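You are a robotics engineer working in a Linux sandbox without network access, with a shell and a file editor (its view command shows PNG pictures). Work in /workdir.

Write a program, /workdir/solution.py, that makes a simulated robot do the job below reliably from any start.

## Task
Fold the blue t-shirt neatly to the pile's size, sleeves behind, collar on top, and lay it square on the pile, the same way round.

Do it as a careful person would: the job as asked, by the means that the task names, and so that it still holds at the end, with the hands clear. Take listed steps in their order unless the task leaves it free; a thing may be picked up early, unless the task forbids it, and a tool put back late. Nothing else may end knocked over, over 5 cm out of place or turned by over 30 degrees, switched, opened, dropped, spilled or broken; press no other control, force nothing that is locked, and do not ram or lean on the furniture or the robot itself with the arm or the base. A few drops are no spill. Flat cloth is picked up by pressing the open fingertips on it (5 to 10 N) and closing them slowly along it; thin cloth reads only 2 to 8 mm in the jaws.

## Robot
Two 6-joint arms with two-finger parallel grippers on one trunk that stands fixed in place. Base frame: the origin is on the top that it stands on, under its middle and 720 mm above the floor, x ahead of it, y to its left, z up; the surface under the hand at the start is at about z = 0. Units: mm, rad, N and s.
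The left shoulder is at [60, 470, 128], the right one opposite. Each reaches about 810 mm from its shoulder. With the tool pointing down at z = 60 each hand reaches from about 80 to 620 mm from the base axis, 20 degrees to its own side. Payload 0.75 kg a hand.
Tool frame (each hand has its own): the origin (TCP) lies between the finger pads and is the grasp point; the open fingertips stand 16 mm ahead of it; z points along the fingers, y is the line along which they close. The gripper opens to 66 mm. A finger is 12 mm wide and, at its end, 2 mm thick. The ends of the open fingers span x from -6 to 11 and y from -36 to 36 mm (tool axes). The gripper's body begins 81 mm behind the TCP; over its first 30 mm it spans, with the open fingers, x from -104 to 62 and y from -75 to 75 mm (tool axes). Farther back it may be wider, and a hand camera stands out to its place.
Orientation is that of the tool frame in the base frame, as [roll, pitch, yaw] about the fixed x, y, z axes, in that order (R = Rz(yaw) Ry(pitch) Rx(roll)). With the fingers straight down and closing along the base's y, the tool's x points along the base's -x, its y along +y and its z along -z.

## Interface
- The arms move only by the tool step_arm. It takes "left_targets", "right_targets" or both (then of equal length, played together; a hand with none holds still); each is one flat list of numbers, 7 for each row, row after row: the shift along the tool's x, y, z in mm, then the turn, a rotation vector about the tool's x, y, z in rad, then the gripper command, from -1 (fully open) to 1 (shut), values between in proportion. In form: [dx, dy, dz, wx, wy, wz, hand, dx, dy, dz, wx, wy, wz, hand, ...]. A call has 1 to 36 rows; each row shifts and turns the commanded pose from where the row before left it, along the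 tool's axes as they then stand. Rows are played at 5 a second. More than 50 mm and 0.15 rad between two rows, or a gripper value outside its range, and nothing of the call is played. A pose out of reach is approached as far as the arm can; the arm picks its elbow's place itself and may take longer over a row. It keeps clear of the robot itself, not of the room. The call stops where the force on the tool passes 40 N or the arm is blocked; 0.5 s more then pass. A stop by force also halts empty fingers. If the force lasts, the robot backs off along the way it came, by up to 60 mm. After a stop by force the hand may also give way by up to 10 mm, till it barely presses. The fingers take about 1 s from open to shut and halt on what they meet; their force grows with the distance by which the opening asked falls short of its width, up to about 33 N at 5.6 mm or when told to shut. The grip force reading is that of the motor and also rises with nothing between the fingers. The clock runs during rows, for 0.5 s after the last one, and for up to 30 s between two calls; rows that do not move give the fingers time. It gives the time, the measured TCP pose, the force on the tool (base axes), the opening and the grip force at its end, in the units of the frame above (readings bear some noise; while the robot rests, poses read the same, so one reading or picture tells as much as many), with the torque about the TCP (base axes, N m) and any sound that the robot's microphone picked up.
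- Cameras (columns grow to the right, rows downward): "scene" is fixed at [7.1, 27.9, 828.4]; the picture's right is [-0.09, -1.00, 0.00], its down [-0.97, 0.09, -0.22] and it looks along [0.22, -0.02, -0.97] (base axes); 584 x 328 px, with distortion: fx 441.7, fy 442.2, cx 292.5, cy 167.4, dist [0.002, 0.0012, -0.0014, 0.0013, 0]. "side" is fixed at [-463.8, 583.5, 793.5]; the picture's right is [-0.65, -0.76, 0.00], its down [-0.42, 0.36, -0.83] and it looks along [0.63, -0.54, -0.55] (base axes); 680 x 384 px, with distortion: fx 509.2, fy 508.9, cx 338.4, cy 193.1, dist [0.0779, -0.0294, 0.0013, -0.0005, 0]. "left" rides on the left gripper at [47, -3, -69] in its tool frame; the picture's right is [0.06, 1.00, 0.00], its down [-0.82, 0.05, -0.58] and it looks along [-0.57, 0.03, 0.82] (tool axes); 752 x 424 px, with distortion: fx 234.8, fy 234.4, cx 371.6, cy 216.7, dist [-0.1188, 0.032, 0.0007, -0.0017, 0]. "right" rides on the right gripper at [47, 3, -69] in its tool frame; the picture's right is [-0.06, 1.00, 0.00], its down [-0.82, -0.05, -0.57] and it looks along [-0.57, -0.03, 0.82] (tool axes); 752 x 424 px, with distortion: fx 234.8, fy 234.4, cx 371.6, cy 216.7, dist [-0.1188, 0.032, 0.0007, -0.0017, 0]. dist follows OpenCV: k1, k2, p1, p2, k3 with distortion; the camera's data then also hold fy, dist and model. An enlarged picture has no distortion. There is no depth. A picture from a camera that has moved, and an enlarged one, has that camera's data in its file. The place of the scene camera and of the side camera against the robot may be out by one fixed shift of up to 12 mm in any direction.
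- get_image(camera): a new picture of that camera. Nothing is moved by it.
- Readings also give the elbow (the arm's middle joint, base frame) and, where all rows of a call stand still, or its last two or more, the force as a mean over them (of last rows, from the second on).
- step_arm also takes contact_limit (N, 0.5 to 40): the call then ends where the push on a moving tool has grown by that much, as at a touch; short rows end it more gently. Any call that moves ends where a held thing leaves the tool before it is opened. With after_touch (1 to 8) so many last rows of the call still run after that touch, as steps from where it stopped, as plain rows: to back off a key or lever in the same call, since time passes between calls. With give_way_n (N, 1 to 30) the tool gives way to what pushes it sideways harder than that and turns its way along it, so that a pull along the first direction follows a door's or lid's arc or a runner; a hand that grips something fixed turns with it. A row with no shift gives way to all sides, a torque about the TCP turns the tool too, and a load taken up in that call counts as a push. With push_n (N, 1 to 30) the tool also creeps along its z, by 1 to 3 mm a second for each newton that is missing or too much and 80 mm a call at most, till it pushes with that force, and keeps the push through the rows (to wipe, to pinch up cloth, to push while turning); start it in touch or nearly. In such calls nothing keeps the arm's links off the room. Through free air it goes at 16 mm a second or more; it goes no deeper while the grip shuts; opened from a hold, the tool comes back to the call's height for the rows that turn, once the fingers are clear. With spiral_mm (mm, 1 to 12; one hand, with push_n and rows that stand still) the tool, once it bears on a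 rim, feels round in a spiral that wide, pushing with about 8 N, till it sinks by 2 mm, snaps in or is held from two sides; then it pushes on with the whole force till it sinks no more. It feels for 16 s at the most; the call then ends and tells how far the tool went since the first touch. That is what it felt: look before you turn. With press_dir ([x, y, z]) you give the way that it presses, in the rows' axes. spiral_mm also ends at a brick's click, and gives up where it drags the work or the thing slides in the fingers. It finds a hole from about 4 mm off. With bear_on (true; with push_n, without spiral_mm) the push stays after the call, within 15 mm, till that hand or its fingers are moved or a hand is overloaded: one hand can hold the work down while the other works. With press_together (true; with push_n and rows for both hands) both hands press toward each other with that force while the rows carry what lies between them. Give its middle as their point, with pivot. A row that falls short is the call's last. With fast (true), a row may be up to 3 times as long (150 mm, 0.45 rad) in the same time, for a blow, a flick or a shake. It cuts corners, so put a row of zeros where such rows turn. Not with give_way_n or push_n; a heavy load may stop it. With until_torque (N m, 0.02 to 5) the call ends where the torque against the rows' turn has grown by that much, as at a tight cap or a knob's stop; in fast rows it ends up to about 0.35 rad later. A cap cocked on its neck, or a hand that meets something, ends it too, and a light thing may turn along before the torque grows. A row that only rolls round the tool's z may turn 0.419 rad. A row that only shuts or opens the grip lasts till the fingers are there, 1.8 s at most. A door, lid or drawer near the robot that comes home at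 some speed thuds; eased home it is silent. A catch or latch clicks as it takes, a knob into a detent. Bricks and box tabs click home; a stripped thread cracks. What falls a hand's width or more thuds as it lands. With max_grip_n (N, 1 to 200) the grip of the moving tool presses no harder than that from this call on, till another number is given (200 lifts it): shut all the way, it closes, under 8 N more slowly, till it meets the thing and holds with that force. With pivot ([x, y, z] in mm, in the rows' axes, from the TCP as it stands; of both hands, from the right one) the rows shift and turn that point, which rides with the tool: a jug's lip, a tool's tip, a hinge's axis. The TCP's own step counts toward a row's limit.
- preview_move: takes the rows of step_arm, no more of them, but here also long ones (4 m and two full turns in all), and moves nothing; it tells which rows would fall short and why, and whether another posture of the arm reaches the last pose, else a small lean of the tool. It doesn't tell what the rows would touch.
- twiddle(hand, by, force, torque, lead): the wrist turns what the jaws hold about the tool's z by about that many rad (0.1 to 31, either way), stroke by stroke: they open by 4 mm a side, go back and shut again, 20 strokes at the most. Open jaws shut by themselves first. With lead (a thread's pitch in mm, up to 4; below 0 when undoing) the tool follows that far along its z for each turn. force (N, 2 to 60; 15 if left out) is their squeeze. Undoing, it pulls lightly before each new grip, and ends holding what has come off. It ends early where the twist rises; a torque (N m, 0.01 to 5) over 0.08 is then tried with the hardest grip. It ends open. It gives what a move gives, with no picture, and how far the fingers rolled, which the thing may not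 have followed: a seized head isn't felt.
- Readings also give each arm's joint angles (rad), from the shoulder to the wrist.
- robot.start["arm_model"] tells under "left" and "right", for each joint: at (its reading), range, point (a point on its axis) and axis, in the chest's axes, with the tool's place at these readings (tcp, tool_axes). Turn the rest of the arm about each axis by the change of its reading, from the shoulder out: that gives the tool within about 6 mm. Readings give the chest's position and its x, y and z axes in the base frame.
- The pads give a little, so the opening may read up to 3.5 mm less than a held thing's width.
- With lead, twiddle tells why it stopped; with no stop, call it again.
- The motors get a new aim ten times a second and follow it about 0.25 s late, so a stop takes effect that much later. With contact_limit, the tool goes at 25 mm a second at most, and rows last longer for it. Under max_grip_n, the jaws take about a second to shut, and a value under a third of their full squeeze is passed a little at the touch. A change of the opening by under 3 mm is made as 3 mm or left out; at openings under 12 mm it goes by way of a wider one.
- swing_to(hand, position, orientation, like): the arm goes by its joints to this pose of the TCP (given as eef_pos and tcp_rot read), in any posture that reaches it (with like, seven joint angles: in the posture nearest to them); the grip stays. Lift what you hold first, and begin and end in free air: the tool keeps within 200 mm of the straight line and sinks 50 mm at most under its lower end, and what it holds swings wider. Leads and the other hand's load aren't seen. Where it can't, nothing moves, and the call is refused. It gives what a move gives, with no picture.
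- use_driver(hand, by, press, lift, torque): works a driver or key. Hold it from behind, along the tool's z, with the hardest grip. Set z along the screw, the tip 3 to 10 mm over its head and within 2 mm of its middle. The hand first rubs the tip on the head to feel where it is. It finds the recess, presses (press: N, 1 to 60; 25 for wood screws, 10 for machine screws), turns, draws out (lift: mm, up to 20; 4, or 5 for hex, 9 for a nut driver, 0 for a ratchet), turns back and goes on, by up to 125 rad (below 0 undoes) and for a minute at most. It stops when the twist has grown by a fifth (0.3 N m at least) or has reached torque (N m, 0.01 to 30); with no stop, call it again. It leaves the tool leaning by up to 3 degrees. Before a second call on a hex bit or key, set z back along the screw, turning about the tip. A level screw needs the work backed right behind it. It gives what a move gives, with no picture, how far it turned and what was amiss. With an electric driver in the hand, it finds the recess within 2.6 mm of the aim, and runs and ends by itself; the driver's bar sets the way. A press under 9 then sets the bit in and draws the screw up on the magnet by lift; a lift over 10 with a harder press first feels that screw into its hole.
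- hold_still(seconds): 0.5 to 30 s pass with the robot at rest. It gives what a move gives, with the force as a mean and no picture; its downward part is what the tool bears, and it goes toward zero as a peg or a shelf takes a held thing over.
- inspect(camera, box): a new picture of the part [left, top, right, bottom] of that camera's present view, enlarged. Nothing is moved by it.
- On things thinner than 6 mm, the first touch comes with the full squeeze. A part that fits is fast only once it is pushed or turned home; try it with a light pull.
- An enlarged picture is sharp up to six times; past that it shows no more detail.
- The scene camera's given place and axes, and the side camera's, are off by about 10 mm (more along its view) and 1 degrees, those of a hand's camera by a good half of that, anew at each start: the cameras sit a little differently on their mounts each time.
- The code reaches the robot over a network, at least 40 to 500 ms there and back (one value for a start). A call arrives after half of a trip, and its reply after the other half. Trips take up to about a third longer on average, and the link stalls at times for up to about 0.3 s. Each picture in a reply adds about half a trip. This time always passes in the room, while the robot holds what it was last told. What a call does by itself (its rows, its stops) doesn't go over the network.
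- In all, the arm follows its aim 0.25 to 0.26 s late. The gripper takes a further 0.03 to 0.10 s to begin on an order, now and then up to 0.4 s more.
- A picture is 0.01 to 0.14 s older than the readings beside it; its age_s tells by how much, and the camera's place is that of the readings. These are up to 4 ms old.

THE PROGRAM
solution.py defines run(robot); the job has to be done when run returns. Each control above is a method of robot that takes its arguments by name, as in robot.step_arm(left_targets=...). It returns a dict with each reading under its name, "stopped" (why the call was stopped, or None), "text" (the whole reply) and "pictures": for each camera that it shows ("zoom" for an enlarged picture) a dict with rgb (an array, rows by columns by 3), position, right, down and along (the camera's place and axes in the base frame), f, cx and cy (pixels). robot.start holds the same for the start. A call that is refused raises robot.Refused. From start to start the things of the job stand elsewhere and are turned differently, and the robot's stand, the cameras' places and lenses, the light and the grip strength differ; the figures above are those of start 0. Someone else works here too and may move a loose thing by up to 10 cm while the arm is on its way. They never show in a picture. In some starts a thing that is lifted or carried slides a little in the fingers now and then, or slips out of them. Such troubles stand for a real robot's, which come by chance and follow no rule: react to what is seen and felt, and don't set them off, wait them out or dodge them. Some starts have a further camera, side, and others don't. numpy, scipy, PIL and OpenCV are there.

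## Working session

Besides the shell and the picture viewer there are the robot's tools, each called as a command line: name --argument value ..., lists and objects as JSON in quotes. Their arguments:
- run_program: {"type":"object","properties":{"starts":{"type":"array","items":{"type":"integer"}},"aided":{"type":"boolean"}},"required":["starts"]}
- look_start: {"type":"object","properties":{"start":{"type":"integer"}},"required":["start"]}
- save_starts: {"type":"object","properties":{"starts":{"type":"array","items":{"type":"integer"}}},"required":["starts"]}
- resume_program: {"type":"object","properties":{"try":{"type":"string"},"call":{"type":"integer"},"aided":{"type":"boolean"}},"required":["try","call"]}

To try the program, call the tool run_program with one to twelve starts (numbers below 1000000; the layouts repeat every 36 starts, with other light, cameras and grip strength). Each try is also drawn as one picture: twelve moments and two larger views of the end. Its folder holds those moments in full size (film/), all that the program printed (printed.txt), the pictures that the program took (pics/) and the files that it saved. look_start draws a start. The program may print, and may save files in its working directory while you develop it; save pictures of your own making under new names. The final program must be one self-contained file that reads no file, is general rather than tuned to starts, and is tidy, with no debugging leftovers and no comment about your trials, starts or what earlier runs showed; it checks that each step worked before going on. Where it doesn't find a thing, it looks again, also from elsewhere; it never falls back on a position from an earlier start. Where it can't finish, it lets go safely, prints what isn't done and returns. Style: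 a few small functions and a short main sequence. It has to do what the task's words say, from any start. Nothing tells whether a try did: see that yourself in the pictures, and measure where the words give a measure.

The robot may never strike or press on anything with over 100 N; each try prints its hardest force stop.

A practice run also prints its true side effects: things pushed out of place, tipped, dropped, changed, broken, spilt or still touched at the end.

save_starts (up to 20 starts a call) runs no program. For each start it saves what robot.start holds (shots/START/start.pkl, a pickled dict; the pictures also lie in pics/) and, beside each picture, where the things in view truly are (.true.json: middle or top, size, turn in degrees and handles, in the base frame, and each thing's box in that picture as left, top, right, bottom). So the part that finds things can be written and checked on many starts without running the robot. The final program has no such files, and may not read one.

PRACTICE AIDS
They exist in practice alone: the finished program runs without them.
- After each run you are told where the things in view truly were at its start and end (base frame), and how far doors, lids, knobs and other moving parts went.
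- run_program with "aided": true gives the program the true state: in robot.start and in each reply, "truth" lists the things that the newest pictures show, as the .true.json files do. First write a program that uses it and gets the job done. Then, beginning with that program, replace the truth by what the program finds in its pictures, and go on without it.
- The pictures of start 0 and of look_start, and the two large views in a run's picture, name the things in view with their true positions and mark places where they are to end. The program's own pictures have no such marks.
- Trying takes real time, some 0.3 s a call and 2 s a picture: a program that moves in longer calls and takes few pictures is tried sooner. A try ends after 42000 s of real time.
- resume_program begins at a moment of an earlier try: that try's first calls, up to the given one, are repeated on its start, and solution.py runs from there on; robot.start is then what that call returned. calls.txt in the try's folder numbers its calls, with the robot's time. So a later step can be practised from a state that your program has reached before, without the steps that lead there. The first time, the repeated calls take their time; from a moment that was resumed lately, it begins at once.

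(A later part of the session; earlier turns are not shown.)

run_program --starts '[23,12,24,5,33,7,32,13,28,18,20,34]' --aided true

```text
start 23: the program ran to its end; ended at 134 s after 87 calls; force stops 0; side effects: none; picture: runs/016_start23/film.png
truly, at the start (base frame, mm): blue t-shirt middle [205.0, 48.0, 25.0], its own corners (two of the hem, then the upper outer ends) [[167.0, 62.0, 2.0], [208.0, 14.0, 39.0], [229.0, -58.0, 18.0], [152.0, 152.0, 1.0]], the middle of its top edge [326.0, -3.0, 5.0], 22% lying open; folded t-shirt middle [72.0, -210.0, 31.0], turned -106.0 degrees; folded t-shirt middle [81.0, -210.0, 10.0], turned -109.0 degrees
truly, at the end (base frame, mm): blue t-shirt middle [205.0, 48.0, 25.0], its own corners (two of the hem, then the upper outer ends) [[167.0, 62.0, 2.0], [208.0, 14.0, 39.0], [229.0, -58.0, 18.0], [152.0, 152.0, 1.0]], the middle of its top edge [326.0, -3.0, 5.0], 22% lying open; folded t-shirt middle [72.0, -210.0, 31.0], turned -106.0 degrees; folded t-shirt middle [81.0, -210.0, 10.0], turned -109.0 degrees

start 12: the program ran to its end; ended at 154 s after 89 calls; force stops 1, the hardest at 49 N; side effects: none; picture: runs/016_start12/film.png
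truly, at the start (base frame, mm): blue t-shirt middle [253.0, 76.0, 25.0], its own corners (two of the hem, then the upper outer ends) [[213.0, 73.0, 2.0], [270.0, 45.0, 39.0], [318.0, -13.0, 18.0], [164.0, 151.0, 1.0]], the middle of its top edge [385.0, 76.0, 5.0], 23% lying open; folded t-shirt middle [144.0, -208.0, 31.0], turned -112.0 degrees; folded t-shirt middle [153.0, -204.0, 10.0], turned -115.0 degrees
truly, at the end (base frame, mm): blue t-shirt middle [253.0, 76.0, 25.0], its own corners (two of the hem, then the upper outer ends) [[213.0, 73.0, 2.0], [270.0, 45.0, 39.0], [318.0, -13.0, 18.0], [164.0, 151.0, 1.0]], the middle of its top edge [385.0, 76.0, 5.0], 23% lying open; folded t-shirt middle [153.0, -204.0, 10.0], turned -115.0 degrees; folded t-shirt middle [144.0, -208.0, 31.0], turned -112.0 degrees

start 24: the program ran to its end; ended at 173 s after 89 calls; force stops 1, the hardest at 48 N; side effects: none; picture: runs/016_start24/film.png
truly, at the start (base frame, mm): blue t-shirt middle [260.0, 79.0, 25.0], its own corners (two of the hem, then the upper outer ends) [[220.0, 85.0, 2.0], [270.0, 45.0, 39.0], [303.0, -22.0, 18.0], [189.0, 171.0, 1.0]], the middle of its top edge [388.0, 50.0, 5.0], 23% lying open; folded t-shirt middle [144.0, -235.0, 31.0], turned -92.0 degrees; folded t-shirt middle [154.0, -234.0, 10.0], turned -94.0 degrees
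truly, at the end (base frame, mm): blue t-shirt middle [260.0, 79.0, 25.0], its own corners (two of the hem, then the upper outer ends) [[220.0, 85.0, 2.0], [270.0, 45.0, 39.0], [303.0, -22.0, 18.0], [189.0, 171.0, 1.0]], the middle of its top edge [388.0, 50.0, 5.0], 23% lying open; folded t-shirt middle [144.0, -235.0, 31.0], turned -92.0 degrees; folded t-shirt middle [154.0, -234.0, 10.0], turned -94.0 degrees

start 5: the program ran to its end; ended at 155 s after 99 calls; force stops 1, the hardest at 44 N; side effects: none; picture: runs/016_start5/film.png
truly, at the start (base frame, mm): blue t-shirt middle [161.0, -160.0, 25.0], its own corners (two of the hem, then the upper outer ends) [[201.0, -168.0, 2.0], [153.0, -126.0, 39.0], [122.0, -58.0, 18.0], [229.0, -255.0, 1.0]], the middle of its top edge [34.0, -127.0, 5.0], 23% lying open; folded t-shirt middle [140.0, 219.0, 31.0], turned 62.0 degrees
truly, at the end (base frame, mm): blue t-shirt middle [161.0, -160.0, 25.0], its own corners (two of the hem, then the upper outer ends) [[201.0, -168.0, 2.0], [153.0, -126.0, 39.0], [122.0, -58.0, 18.0], [229.0, -255.0, 1.0]], the middle of its top edge [34.0, -127.0, 5.0], 23% lying open; folded t-shirt middle [140.0, 219.0, 31.0], turned 62.0 degrees; folded t-shirt middle [132.0, 216.0, 10.0], turned 59.0 degrees

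start 33: the program ran to its end; ended at 139 s after 87 calls; force stops 0; side effects: none; picture: runs/016_start33/film.png
truly, at the start (base frame, mm): blue t-shirt middle [159.0, -124.0, 25.0], its own corners (two of the hem, then the upper outer ends) [[199.0, -128.0, 2.0], [148.0, -90.0, 38.0], [113.0, -26.0, 16.0], [234.0, -213.0, 1.0]], the middle of its top edge [30.0, -100.0, 5.0], 22% lying open
truly, at the end (base frame, mm): blue t-shirt middle [159.0, -124.0, 25.0], its own corners (two of the hem, then the upper outer ends) [[199.0, -128.0, 2.0], [148.0, -90.0, 38.0], [113.0, -26.0, 16.0], [234.0, -213.0, 1.0]], the middle of its top edge [30.0, -100.0, 5.0], 22% lying open; folded t-shirt middle [75.0, 215.0, 31.0], turned 61.0 degrees; folded t-shirt middle [71.0, 214.0, 10.0], turned 59.0 degrees

start 7: the program ran to its end; ended at 141 s after 89 calls; force stops 1, the hardest at 55 N; side effects: none; picture: runs/016_start7/film.png
truly, at the start (base frame, mm): blue t-shirt middle [247.0, 34.0, 25.0], its own corners (two of the hem, then the upper outer ends) [[206.0, 35.0, 2.0], [260.0, 2.0, 39.0], [302.0, -60.0, 18.0], [164.0, 117.0, 1.0]], the middle of its top edge [377.0, 22.0, 5.0], 22% lying open; folded t-shirt middle [250.0, -294.0, 31.0], turned -67.0 degrees; folded t-shirt middle [258.0, -287.0, 10.0], turned -69.0 degrees
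truly, at the end (base frame, mm): blue t-shirt middle [247.0, 34.0, 25.0], its own corners (two of the hem, then the upper outer ends) [[206.0, 35.0, 2.0], [260.0, 2.0, 39.0], [302.0, -60.0, 18.0], [164.0, 117.0, 1.0]], the middle of its top edge [377.0, 22.0, 5.0], 22% lying open; folded t-shirt middle [250.0, -294.0, 31.0], turned -67.0 degrees; folded t-shirt middle [258.0, -287.0, 10.0], turned -69.0 degrees

start 32: the program ran to its end; ended at 144 s after 90 calls; force stops 1, the hardest at 52 N; side effects: none; picture: runs/016_start32/film.png
truly, at the start (base frame, mm): blue t-shirt middle [210.0, -68.0, 25.0], its own corners (two of the hem, then the upper outer ends) [[246.0, -87.0, 2.0], [213.0, -33.0, 39.0], [204.0, 41.0, 18.0], [247.0, -179.0, 1.0]], the middle of its top edge [99.0, 2.0, 5.0], 22% lying open; folded t-shirt middle [153.0, 180.0, 31.0], turned 81.0 degrees; folded t-shirt middle [143.0, 183.0, 10.0], turned 78.0 degrees
truly, at the end (base frame, mm): blue t-shirt middle [210.0, -68.0, 25.0], its own corners (two of the hem, then the upper outer ends) [[246.0, -87.0, 2.0], [213.0, -33.0, 39.0], [204.0, 41.0, 18.0], [247.0, -179.0, 1.0]], the middle of its top edge [99.0, 2.0, 5.0], 22% lying open; folded t-shirt middle [153.0, 180.0, 31.0], turned 81.0 degrees; folded t-shirt middle [143.0, 183.0, 10.0], turned 78.0 degrees

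start 13: the program ran to its end; ended at 114 s after 84 calls; force stops 0; side effects: none; picture: runs/016_start13/film.png
truly, at the start (base frame, mm): blue t-shirt middle [146.0, 108.0, 25.0], its own corners (two of the hem, then the upper outer ends) [[107.0, 117.0, 2.0], [154.0, 74.0, 39.0], [183.0, 5.0, 18.0], [80.0, 205.0, 1.0]], the middle of its top edge [272.0, 72.0, 5.0], 23% lying open; folded t-shirt middle [201.0, -182.0, 31.0], turned -57.0 degrees; folded t-shirt middle [206.0, -177.0, 10.0], turned -60.0 degrees
truly, at the end (base frame, mm): blue t-shirt middle [146.0, 108.0, 25.0], its own corners (two of the hem, then the upper outer ends) [[107.0, 117.0, 2.0], [154.0, 74.0, 39.0], [183.0, 5.0, 18.0], [80.0, 205.0, 1.0]], the middle of its top edge [272.0, 72.0, 5.0], 23% lying open; folded t-shirt middle [199.0, -183.0, 31.0], turned -58.0 degrees; folded t-shirt middle [204.0, -178.0, 10.0], turned -60.0 degrees

start 28: the program ran to its end; ended at 140 s after 89 calls; force stops 1, the hardest at 40 N; side effects: none; picture: runs/016_start28/film.png
truly, at the start (base frame, mm): blue t-shirt middle [178.0, -77.0, 25.0], its own corners (two of the hem, then the upper outer ends) [[213.0, -97.0, 2.0], [180.0, -42.0, 39.0], [172.0, 32.0, 18.0], [212.0, -189.0, 1.0]], the middle of its top edge [68.0, -6.0, 5.0], 22% lying open; folded t-shirt middle [273.0, 261.0, 31.0], turned 65.0 degrees; folded t-shirt middle [264.0, 257.0, 10.0], turned 63.0 degrees
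truly, at the end (base frame, mm): blue t-shirt middle [178.0, -77.0, 25.0], its own corners (two of the hem, then the upper outer ends) [[213.0, -97.0, 2.0], [180.0, -42.0, 39.0], [172.0, 32.0, 18.0], [212.0, -189.0, 1.0]], the middle of its top edge [68.0, -6.0, 5.0], 22% lying open; folded t-shirt middle [265.0, 255.0, 10.0], turned 63.0 degrees; folded t-shirt middle [280.0, 247.0, 31.0], turned 70.0 degrees

start 18: the program ran to its end; ended at 144 s after 89 calls; force stops 1, the hardest at 49 N; side effects: none; picture: runs/016_start18/film.png
truly, at the start (base frame, mm): blue t-shirt middle [160.0, -99.0, 25.0], its own corners (two of the hem, then the upper outer ends) [[193.0, -123.0, 2.0], [167.0, -65.0, 39.0], [168.0, 10.0, 18.0], [181.0, -214.0, 1.0]], the middle of its top edge [60.0, -15.0, 5.0], 23% lying open; folded t-shirt middle [213.0, 203.0, 31.0], turned 118.0 degrees; folded t-shirt middle [207.0, 199.0, 10.0], turned 115.0 degrees
truly, at the end (base frame, mm): blue t-shirt middle [160.0, -99.0, 25.0], its own corners (two of the hem, then the upper outer ends) [[193.0, -123.0, 2.0], [167.0, -65.0, 39.0], [168.0, 10.0, 18.0], [181.0, -214.0, 1.0]], the middle of its top edge [60.0, -15.0, 5.0], 23% lying open; folded t-shirt middle [213.0, 203.0, 31.0], turned 118.0 degrees; folded t-shirt middle [207.0, 199.0, 10.0], turned 115.0 degrees

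start 20: the program ran to its end; ended at 149 s after 101 calls; force stops 0; side effects: none; picture: runs/016_start20/film.png
truly, at the start (base frame, mm): blue t-shirt middle [230.0, -15.0, 25.0], its own corners (two of the hem, then the upper outer ends) [[266.0, -33.0, 2.0], [231.0, 20.0, 39.0], [221.0, 94.0, 18.0], [269.0, -125.0, 1.0]], the middle of its top edge [117.0, 52.0, 5.0], 23% lying open; folded t-shirt middle [230.0, 285.0, 31.0], turned 103.0 degrees; folded t-shirt middle [220.0, 273.0, 10.0], turned 101.0 degrees
truly, at the end (base frame, mm): blue t-shirt middle [230.0, -15.0, 25.0], its own corners (two of the hem, then the upper outer ends) [[266.0, -33.0, 2.0], [231.0, 20.0, 39.0], [221.0, 94.0, 18.0], [269.0, -125.0, 1.0]], the middle of its top edge [117.0, 52.0, 5.0], 23% lying open; folded t-shirt middle [230.0, 285.0, 31.0], turned 103.0 degrees; folded t-shirt middle [220.0, 273.0, 10.0], turned 101.0 degrees

start 34: the program ran to its end; ended at 150 s after 89 calls; force stops 1, the hardest at 48 N; side effects: none; picture: runs/016_start34/film.png
truly, at the start (base frame, mm): blue t-shirt middle [190.0, 74.0, 25.0], its own corners (two of the hem, then the upper outer ends) [[153.0, 89.0, 2.0], [192.0, 39.0, 39.0], [209.0, -34.0, 18.0], [143.0, 181.0, 1.0]], the middle of its top edge [308.0, 16.0, 5.0], 22% lying open; folded t-shirt middle [197.0, -167.0, 31.0], turned -76.0 degrees; folded t-shirt middle [207.0, -154.0, 10.0], turned -78.0 degrees
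truly, at the end (base frame, mm): blue t-shirt middle [190.0, 74.0, 25.0], its own corners (two of the hem, then the upper outer ends) [[153.0, 89.0, 2.0], [192.0, 39.0, 39.0], [209.0, -34.0, 18.0], [143.0, 181.0, 1.0]], the middle of its top edge [308.0, 16.0, 5.0], 22% lying open; folded t-shirt middle [197.0, -167.0, 31.0], turned -76.0 degrees; folded t-shirt middle [207.0, -154.0, 10.0], turned -78.0 degrees
```

```bash
cd /workdir/runs; for k in 23 12 24 5 33 7 32 13 28 18 20 34; do echo "== $k"; grep -E "MOUNT|PILE|CUFFS|Not done|CRASH|total wall|stopped|END" 016_start$k/log.txt | cut -c1-150 | tr -s ' ' | tr '\n' ';' | cut -c1-900; echo; done
```

```text
== 23
 MOUNT left [ 9.3 4.6 -2. ]; MOUNT right [-7.1 -1.7 -0.5]; PILE rough [-6.1 -8. ] turn -2.5; END moved [63. -1.] width 62.0; END moved [-12.5 -7. ] width 19.0; PILE near [31.8 -6.7] turn -16.2; CUFFS [1.7 2.7] [ 7.4 -7.3]; END moved [ 0. -139.] width 180; END moved [ 0. -120.] width 180; END moved [ 6. -136.] width 111.0; END moved [-42.5 -15. ] width 65.0; PILE near [ 38.2 -71.5] turn 13.1;Not done: an arm fell short of its goal;CRASH Traceback (most recent call last):; raise Trouble(self.readings["stopped"] or "an arm fell short of its goal");total wall 156;

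== 12
 MOUNT left [-2.1 -1.8 -0.4]; MOUNT right [ 3.9 -2.1 -7.9]; PILE rough [-41.5 -0.8] turn -4.5; END moved [-2.5 61. ] width 240.0; END moved [-52. 12.] width 166.0; PILE near [-14.9 21.7] turn 6.2; CUFFS [10.8 3.8] [ 2.9 -9.8]; END moved [ 0. -136.] width 180; END moved [ 0. -131.] width 180; END moved [-17. 9.] width 0.0; END moved [-9.5 40. ] width 167.0; PILE near [-16.9 5.8] turn 11.9;89 _finish wall 2 clock 154.4 stopped in row 4 (right hand): the force on the tool passed its limit at 49 N (the readings are from after the stop); th; TEXT stops so far: 1, the hardest at 49 N stopped in row 4 (right hand): the force on the tool passed its limit at 49 N (the readings are from aft;CRASH Traceback (most recent call last):; raise Trouble(self.readings["stopped"] or "an arm fell short of its goal");<run_path>.Trouble: stopped in row 4 (right hand): the force on the tool passed its limit at 

== 24
 MOUNT left [-4.6 1.9 2.6]; MOUNT right [-3.1 0.5 -9.3]; PILE rough [-3.7 -8.2] turn -0.6; END moved [-0.5 -4. ] width 173.0; END moved [-1. -2.] width 164.0; PILE near [-3.4 -9.3] turn -0.2; CUFFS [ 2.6 -2.5] [-1.8 -4.5]; END moved [ 0. -140.] width 180; END moved [ 0. -40.] width 180; END moved [-0. -3.] width 174.0; END moved [-0.5 -2. ] width 164.0; PILE near [-3.2 -9.8] turn -0.1;89 _finish wall 2 clock 172.8 stopped in row 4 (left hand): the force on the tool passed its limit at 48 N (the readings are from after the stop); the; TEXT stops so far: 1, the hardest at 48 N stopped in row 4 (left hand): the force on the tool passed its limit at 48 N (the readings are from afte;CRASH Traceback (most recent call last):; raise Trouble(self.readings["stopped"] or "an arm fell short of its goal");<run_path>.Trouble: stopped in row 4 (left hand): the force on the tool passed its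 limit at 48 N

== 5
 MOUNT left [0. 0. 0.]; MOUNT right [0. 0. 0.]; PILE rough [14.9 4.6] turn 178.9; END moved [-40.5 -19. ] width 126.0; END moved [9.5 8. ] width 170.0; PILE near [-10.4 -8.4] turn 7.5; CUFFS [-3.1 1.5] [13. 0.]; END moved [ 0. -140.] width 180; END moved [ 0. -140.] width 180; END moved [19.5 -9. ] width 179.0; END moved [-6.5 -3. ] width 171.0; PILE near [ 2.9 -9.6] turn 3.8;91 _finish wall 1 clock 145.0 stopped in row 1 (left hand): the force on the tool passed its limit at 44 N (the readings are from after the stop); the; TEXT stops so far: 1, the hardest at 44 N stopped in row 1 (left hand): the force on the tool passed its limit at 44 N (the readings are from afte;ERR stopped in row 1 (left hand): the force on the tool passed its limit at 44 N (the readings are from after the stop); the commanded pose is now the;total wall 183;

== 33
 MOUNT left [0. 0. 0.]; MOUNT right [0. 0. 0.]; PILE rough [16.7 -5.3] turn -96.4; END moved [-19. 3.] width 193.0; END moved [ 9. -44.] width 194.0; PILE near [ -8.3 -16.6] turn 86.9; CUFFS [ 5.1 -6.2] [6.3 0.7]; END moved [ 0. -140.] width 180; END moved [ 0. -140.] width 180; END moved [ -3. -21.] width 194.0; END moved [ -2. -20.] width 193.0; PILE near [ -7.8 -17.1] turn 88.5;CRASH Traceback (most recent call last):; raise Trouble(self.readings["stopped"] or "an arm fell short of its goal");total wall 192;

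== 7
 MOUNT left [-3.8 5.2 9.8]; MOUNT right [ 2.9 -2.3 -2.3]; PILE rough [-36.2 9.6] turn 3.5; END moved [ 21. -26.] width 173.0; END moved [-19.5 -75. ] width 174.0; PILE near [-17.5 35.3] turn 2.7; CUFFS [14.7 2. ] [ 1.2 -2.2]; END moved [ 0. -97.] width 180; END moved [ 0. -140.] width 180; END moved [ 0.5 -50. ] width 175.0; END moved [ 1.5 -67. ] width 172.0; PILE near [-18.4 43.7] turn 1.6;89 _finish wall 2 clock 141.1 stopped in row 4 (right hand): the force on the tool passed its limit at 55 N (the readings are from after the stop); th; TEXT stops so far: 1, the hardest at 55 N stopped in row 4 (right hand): the force on the tool passed its limit at 55 N (the readings are from aft;CRASH Traceback (most recent call last):; raise Trouble(self.readings["stopped"] or "an arm fell short of its goal");<run_path>.Trouble: stopped in row 4 (right hand): the force on the tool passed its limit

== 32
 MOUNT left [0. 0. 0.]; MOUNT right [-13.6 3.7 -0.4]; PILE rough [-13.9 -17.3] turn 175.8; END moved [12. 34.] width 137.0; END moved [ -0. -30.] width 172.0; PILE near [-5.5 14.1] turn -7.4; CUFFS [-0.2 -9.5] [-2.2 -1.2]; END moved [ 0. -140.] width 180; END moved [ 0. -140.] width 180; END moved [-1. 2.] width 145.0; END moved [32. 6.] width 87.0; PILE near [-22.2 14.3] turn -15.2;90 _finish wall 2 clock 144.1 stopped in row 4 (left hand): the force on the tool passed its limit at 52 N (the readings are from after the stop); the; TEXT stops so far: 1, the hardest at 52 N stopped in row 4 (left hand): the force on the tool passed its limit at 52 N (the readings are from afte;CRASH Traceback (most recent call last):; raise Trouble(self.readings["stopped"] or "an arm fell short of its goal");<run_path>.Trouble: stopped in row 4 (left hand): the force on the tool passed its limit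 at 52 N (

== 13
 MOUNT left [ 4.3 -3.9 -6.4]; MOUNT right [-2.6 -4.2 12.1]; PILE rough [ 1.4 -0.3] turn -93.9; END moved [ -8.5 -26. ] width 181.0; END moved [ 2. -23.] width 181.0; PILE near [0.3 5. ] turn -91.7; CUFFS [-6. -5.4] [-7.8 9.4]; END moved [ 0. -140.] width 180; END moved [ 0. -140.] width 180; END moved [ 0. -25.] width 181.0; END moved [ -3. -24.] width 181.0; PILE near [-0.1 5.7] turn -89.6;Not done: an arm fell short of its goal;CRASH Traceback (most recent call last):; raise Trouble(self.readings["stopped"] or "an arm fell short of its goal"); raise Trouble(self.readings["stopped"] or "an arm fell short of its goal");total wall 142;

== 28
 MOUNT left [0. 0. 0.]; MOUNT right [0. 0. 0.]; PILE rough [ 1.9 14.3] turn -178.8; END moved [ 5. -9.] width 180.0; END moved [-1.5 1. ] width 177.0; PILE near [5.2 9.4] turn 0.2; CUFFS [-24.6 8.7] [19.3 7.5]; END moved [ 0. -140.] width 180; END moved [ 0. -140.] width 180; END moved [ 0.5 -4. ] width 180.0; END moved [ 1. -3.] width 176.0; PILE near [5. 8.9] turn -0.2;89 _finish wall 2 clock 139.8 stopped in row 4 (right hand): the force on the tool passed its limit at 40 N (the readings are from after the stop); th; TEXT stops so far: 1, the hardest at 40 N stopped in row 4 (right hand): the force on the tool passed its limit at 40 N (the readings are from aft;CRASH Traceback (most recent call last):; raise Trouble(self.readings["stopped"] or "an arm fell short of its goal");<run_path>.Trouble: stopped in row 4 (right hand): the force on the tool passed its limit at 40 N (the reading

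== 18
 MOUNT left [0. 0. 0.]; MOUNT right [0. 0. 0.]; PILE rough [ -4.9 -19.5] turn -176.2; END moved [23. 6.] width 134.0; END moved [ 3.5 -14. ] width 164.0; PILE near [ 4.1 -8.9] turn -3.5; CUFFS [ 4.6 -0.7] [-3.4 3.5]; END moved [ 0. -140.] width 180; END moved [ 0. -140.] width 180; END moved [-15.5 -5. ] width 174.0; END moved [ 6.5 -5. ] width 165.0; PILE near [-6.8 -8.2] turn -1.0;89 _finish wall 2 clock 143.8 stopped in row 4 (right hand): the force on the tool passed its limit at 49 N (the readings are from after the stop); th; TEXT stops so far: 1, the hardest at 49 N stopped in row 4 (right hand): the force on the tool passed its limit at 49 N (the readings are from aft;CRASH Traceback (most recent call last):; raise Trouble(self.readings["stopped"] or "an arm fell short of its goal");<run_path>.Trouble: stopped in row 4 (right hand): the force on the tool passed its limit at 49 N 

== 20
 MOUNT left [0. 0. 0.]; MOUNT right [0. 0. 0.]; PILE rough [20.1 14.8] turn 177.6; END moved [ 1. -35.] width 169.0; END moved [-25. 9.] width 129.0; PILE near [32.2 -7.8] turn 4.8; CUFFS [-21.6 16.1] [6.6 1.2]; END moved [ 0. -106.] width 180; END moved [ 0. -76.] width 180; END moved [ -4.5 -11. ] width 170.0; END moved [ 15. -10.] width 166.0; PILE near [22.5 -9.1] turn 1.7;Not done: an arm fell short of its goal;total wall 178;

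== 34
 MOUNT left [-0.7 2.1 -7.4]; MOUNT right [0. 0. 0.]; PILE rough [ 33.8 -16. ] turn -0.8; END moved [-27.5 7. ] width 170.0; END moved [ 25.5 -23. ] width 166.0; PILE near [ 7.5 -0.6] turn -0.2; CUFFS [-7.5 -1.6] [ 6.9 -5.5]; END moved [ 0. -140.] width 180; END moved [ 0. -140.] width 180; END moved [-1.5 -6. ] width 173.0; END moved [-0.5 -8. ] width 166.0; PILE near [7. 0.4] turn 0.4;89 _finish wall 2 clock 149.7 stopped in row 4 (left hand): the force on the tool passed its limit at 48 N (the readings are from after the stop); the; TEXT stops so far: 1, the hardest at 48 N stopped in row 4 (left hand): the force on the tool passed its limit at 48 N (the readings are from afte;CRASH Traceback (most recent call last):; raise Trouble(self.readings["stopped"] or "an arm fell short of its goal");<run_path>.Trouble: stopped in row 4 (left hand): the force on the tool passed its limit at 48 
```

```bash
cd /workdir/runs; cat 016_start*/log.txt | grep TEXT | sed -E 's/[0-9.]+/#/g' | cut -c1-260 | sort | uniq -c | sort -rn | head; grep -A42 "_finish" 016_start20/log.txt | cut -c1-200 | grep -vE "joint|elbow|chest|tcp_rot|moment|width|grip_force" | head -60
```

```text
      4     TEXT stops so far: #, the hardest at # N stopped in row # (right hand): the force on the tool passed its limit at # N (the readings are from after the stop); the commanded pose is now the measured one
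      4     TEXT stops so far: #, the hardest at # N stopped in row # (left hand): the force on the tool passed its limit at # N (the readings are from after the stop); the commanded pose is now the measured one
      1     TEXT stops so far: #, the hardest at # N
89 _finish wall 4 clock 134.3 
    l cmd [290. 480.  45.] off [ 4.8 -0.6  8.3] rot [ 0.2 -0.9 -0.3] tilt 12 cross 0 F [1.0, 1.0, 5.5] w 43.9 gf 0
    r cmd [ 290. -480.   45.] off [ 9.7  1.6 25.7] rot [-0.1  0.7  0.8] tilt 11 cross -0 F [0.5, 1.0, 4.1] w 43.9 gf 0
90 _finish wall 1 clock 135.6 
    l cmd [290. 480.   9.] off [ 5.5 -0.5  7.2] rot [ 0.4 -1.  -0.3] tilt 12 cross 0 F [1.5, -0.8, 5.1] w 43.9 gf 0
    r cmd [ 290. -480.    9.] off [ 8.5  1.5 26.3] rot [-0.   0.8  0.7] tilt 11 cross -0 F [0.9, -0.1, 4.8] w 43.9 gf 0
91 _finish wall 1 clock 137.0 
    l cmd [290. 480.   9.] off [ 5.2 -0.4  5.8] rot [ 0.4 -0.9 -0.3] tilt 12 cross 0 F [-0.4, 0.2, 0.7] w 0.0 gf 22
    r cmd [ 290. -480.    9.] off [ 7.3  1.7 25. ] rot [0.1 0.9 0.2] tilt 11 cross 0 F [-2.5, 0.5, 1.2] w 0.0 gf 20
92 _finish wall 1 clock 138.2 
    l cmd [290. 480.  28.] off [ 0.1 -0.4  0.9] rot [ 0.3  0.1 -0.5] tilt 11 cross 0 F [0.6, -1.2, -8.1] w 0.0 gf 21
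    r cmd [ 290. -480.   28.] off [ 2.8  2.7 19.5] rot [0.2 1.9 0.4] tilt 10 cross 0 F [1.4, 0.6, -7.6] w 0.0 gf 20
93 _finish wall 1 clock 139.0 
    l cmd [290. 480.  28.] off [ 0.2 -0.4  1.1] rot [ 0.3  0.1 -0.4] tilt 11 cross 0 F [0.5, -0.9, -7.6] w 0.0 gf 21
    r cmd [ 290. -480.   28.] off [ 2.8  2.5 20. ] rot [0.2 1.9 0.4] tilt 10 cross 0 F [0.8, 0.9, -8.1] w 0.0 gf 20
94 _finish wall 1 clock 140.0 
    l cmd [290. 480. 100.] off [-0.8  1.7 -2.4] rot [ 0.3  0.1 -0.3] tilt 11 cross 0 F [0.5, -0.3, -5.1] w 0.0 gf 21
    r cmd [ 290. -480.  100.] off [ 5.6  2.9 19.2] rot [0.2 1.9 0.5] tilt 10 cross 0 F [0.8, 0.2, -5.4] w 0.0 gf 20
95 _finish wall 1 clock 141.8 
    l cmd [290. 480.  45.] off [6.  2.8 4.7] rot [ 0.4 -1.1 -0.3] tilt 13 cross 0 F [0.5, 1.0, 4.3] w 43.9 gf 0
    r cmd [ 290. -480.   45.] off [ 7.   1.1 25.2] rot [-0.   0.7  0.8] tilt 11 cross -0 F [-0.2, 1.1, 4.3] w 44.3 gf 0
96 _finish wall 1 clock 142.9 
    l cmd [290. 480.  20.] off [ 6.  -0.3  5.8] rot [ 0.3 -1.1 -0.3] tilt 13 cross 0 F [0.2, 0.7, 5.3] w 43.9 gf 0
    r cmd [ 290. -480.   20.] off [ 7.6  1.1 26.1] rot [0.  0.7 0.7] tilt 11 cross 0 F [0.8, 1.3, 5.0] w 44.3 gf 0
97 _finish wall 1 clock 144.7 
    l cmd [290. 480.  20.] off [7.2 0.  1.4] rot [ 0.3 -1.1 -0.3] tilt 13 cross 0 F [0.5, 0.4, 4.5] w 43.9 gf 0
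    r cmd [ 290. -480.   20.] off [ 8.5  0.9 21. ] rot [0.  0.7 0.6] tilt 11 cross 0 F [0.1, 0.9, 4.9] w 44.3 gf 0
clock: 144.7
left_eef_pos: [297.2, 480.0, 21.4]
left_force: [0.5, 0.4, 4.5]
left_mean force: [0.61, 0.09, 5.44]
right_eef_pos: [298.5, -479.1, 41.0]
right_force: [0.1, 0.9, 4.9]
right_mean force: [0.77, 0.33, 5.38]
98 _finish wall 1 clock 146.1 
    l cmd [290. 480.  20.] off [ 6.4 -0.2  0.2] rot [ 0.3 -0.9 -0.3] tilt 12 cross 0 F [0.1, -0.2, 4.5] w 0.0 gf 22
    r cmd [ 290. -480.   20.] off [ 8.   0.9 20.5] rot [0.  0.7 0.6] tilt 11 cross 0 F [3.8, -0.2, 2.6] w 0.0 gf 21
99 _finish wall 1 clock 146.9 
    l cmd [290. 480.  28.] off [ 1.7 -0.5 -4.2] rot [ 0.2 -0.1 -0.3] tilt 12 cross 0 F [0.5, 0.7, -9.1] w 0.0 gf 22
    r cmd [ 290. -480.   28.] off [ 3.9  1.6 15.9] rot [0.1 1.4 0.7] tilt 10 cross 0 F [4.5, -1.1, -5.9] w 0.0 gf 21
100 _finish wall 1 clock 147.7 
    l cmd [290. 480.  28.] off [ 1.8 -0.5 -4. ] rot [ 0.2 -0.1 -0.3] tilt 12 cross 0 F [0.2, -0.2, -8.2] w 0.0 gf 21
    r cmd [ 290. -480.   28.] off [ 3.9  1.6 16. ] rot [0.1 1.4 0.7] tilt 10 cross 0 F [3.9, -0.6, -6.2] w 0.0 gf 21
101 _finish wall 1 clock 148.7 
    l cmd [290. 480. 100.] off [ 2.2 -1.5 -3.7] rot [ 0.1 -0.2 -0.2] tilt 12 cross 0 F [0.2, 1.7, -6.7] w 0.0 gf 21
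    r cmd [ 290. -480.  100.] off [ 6.3  1.8 13.4] rot [0.2 1.5 0.6] tilt 10 cross 0 F [1.9, -1.1, -5.5] w 0.0 gf 20
WARN take.home_in/hands:-22 take.pinch/hands:-19 lay_collar/baser:-11 lay_on_pile/hands:-12 lay_on_pile/basel:-38 lay_on_pile.trim/basel:-35
total wall 178
```

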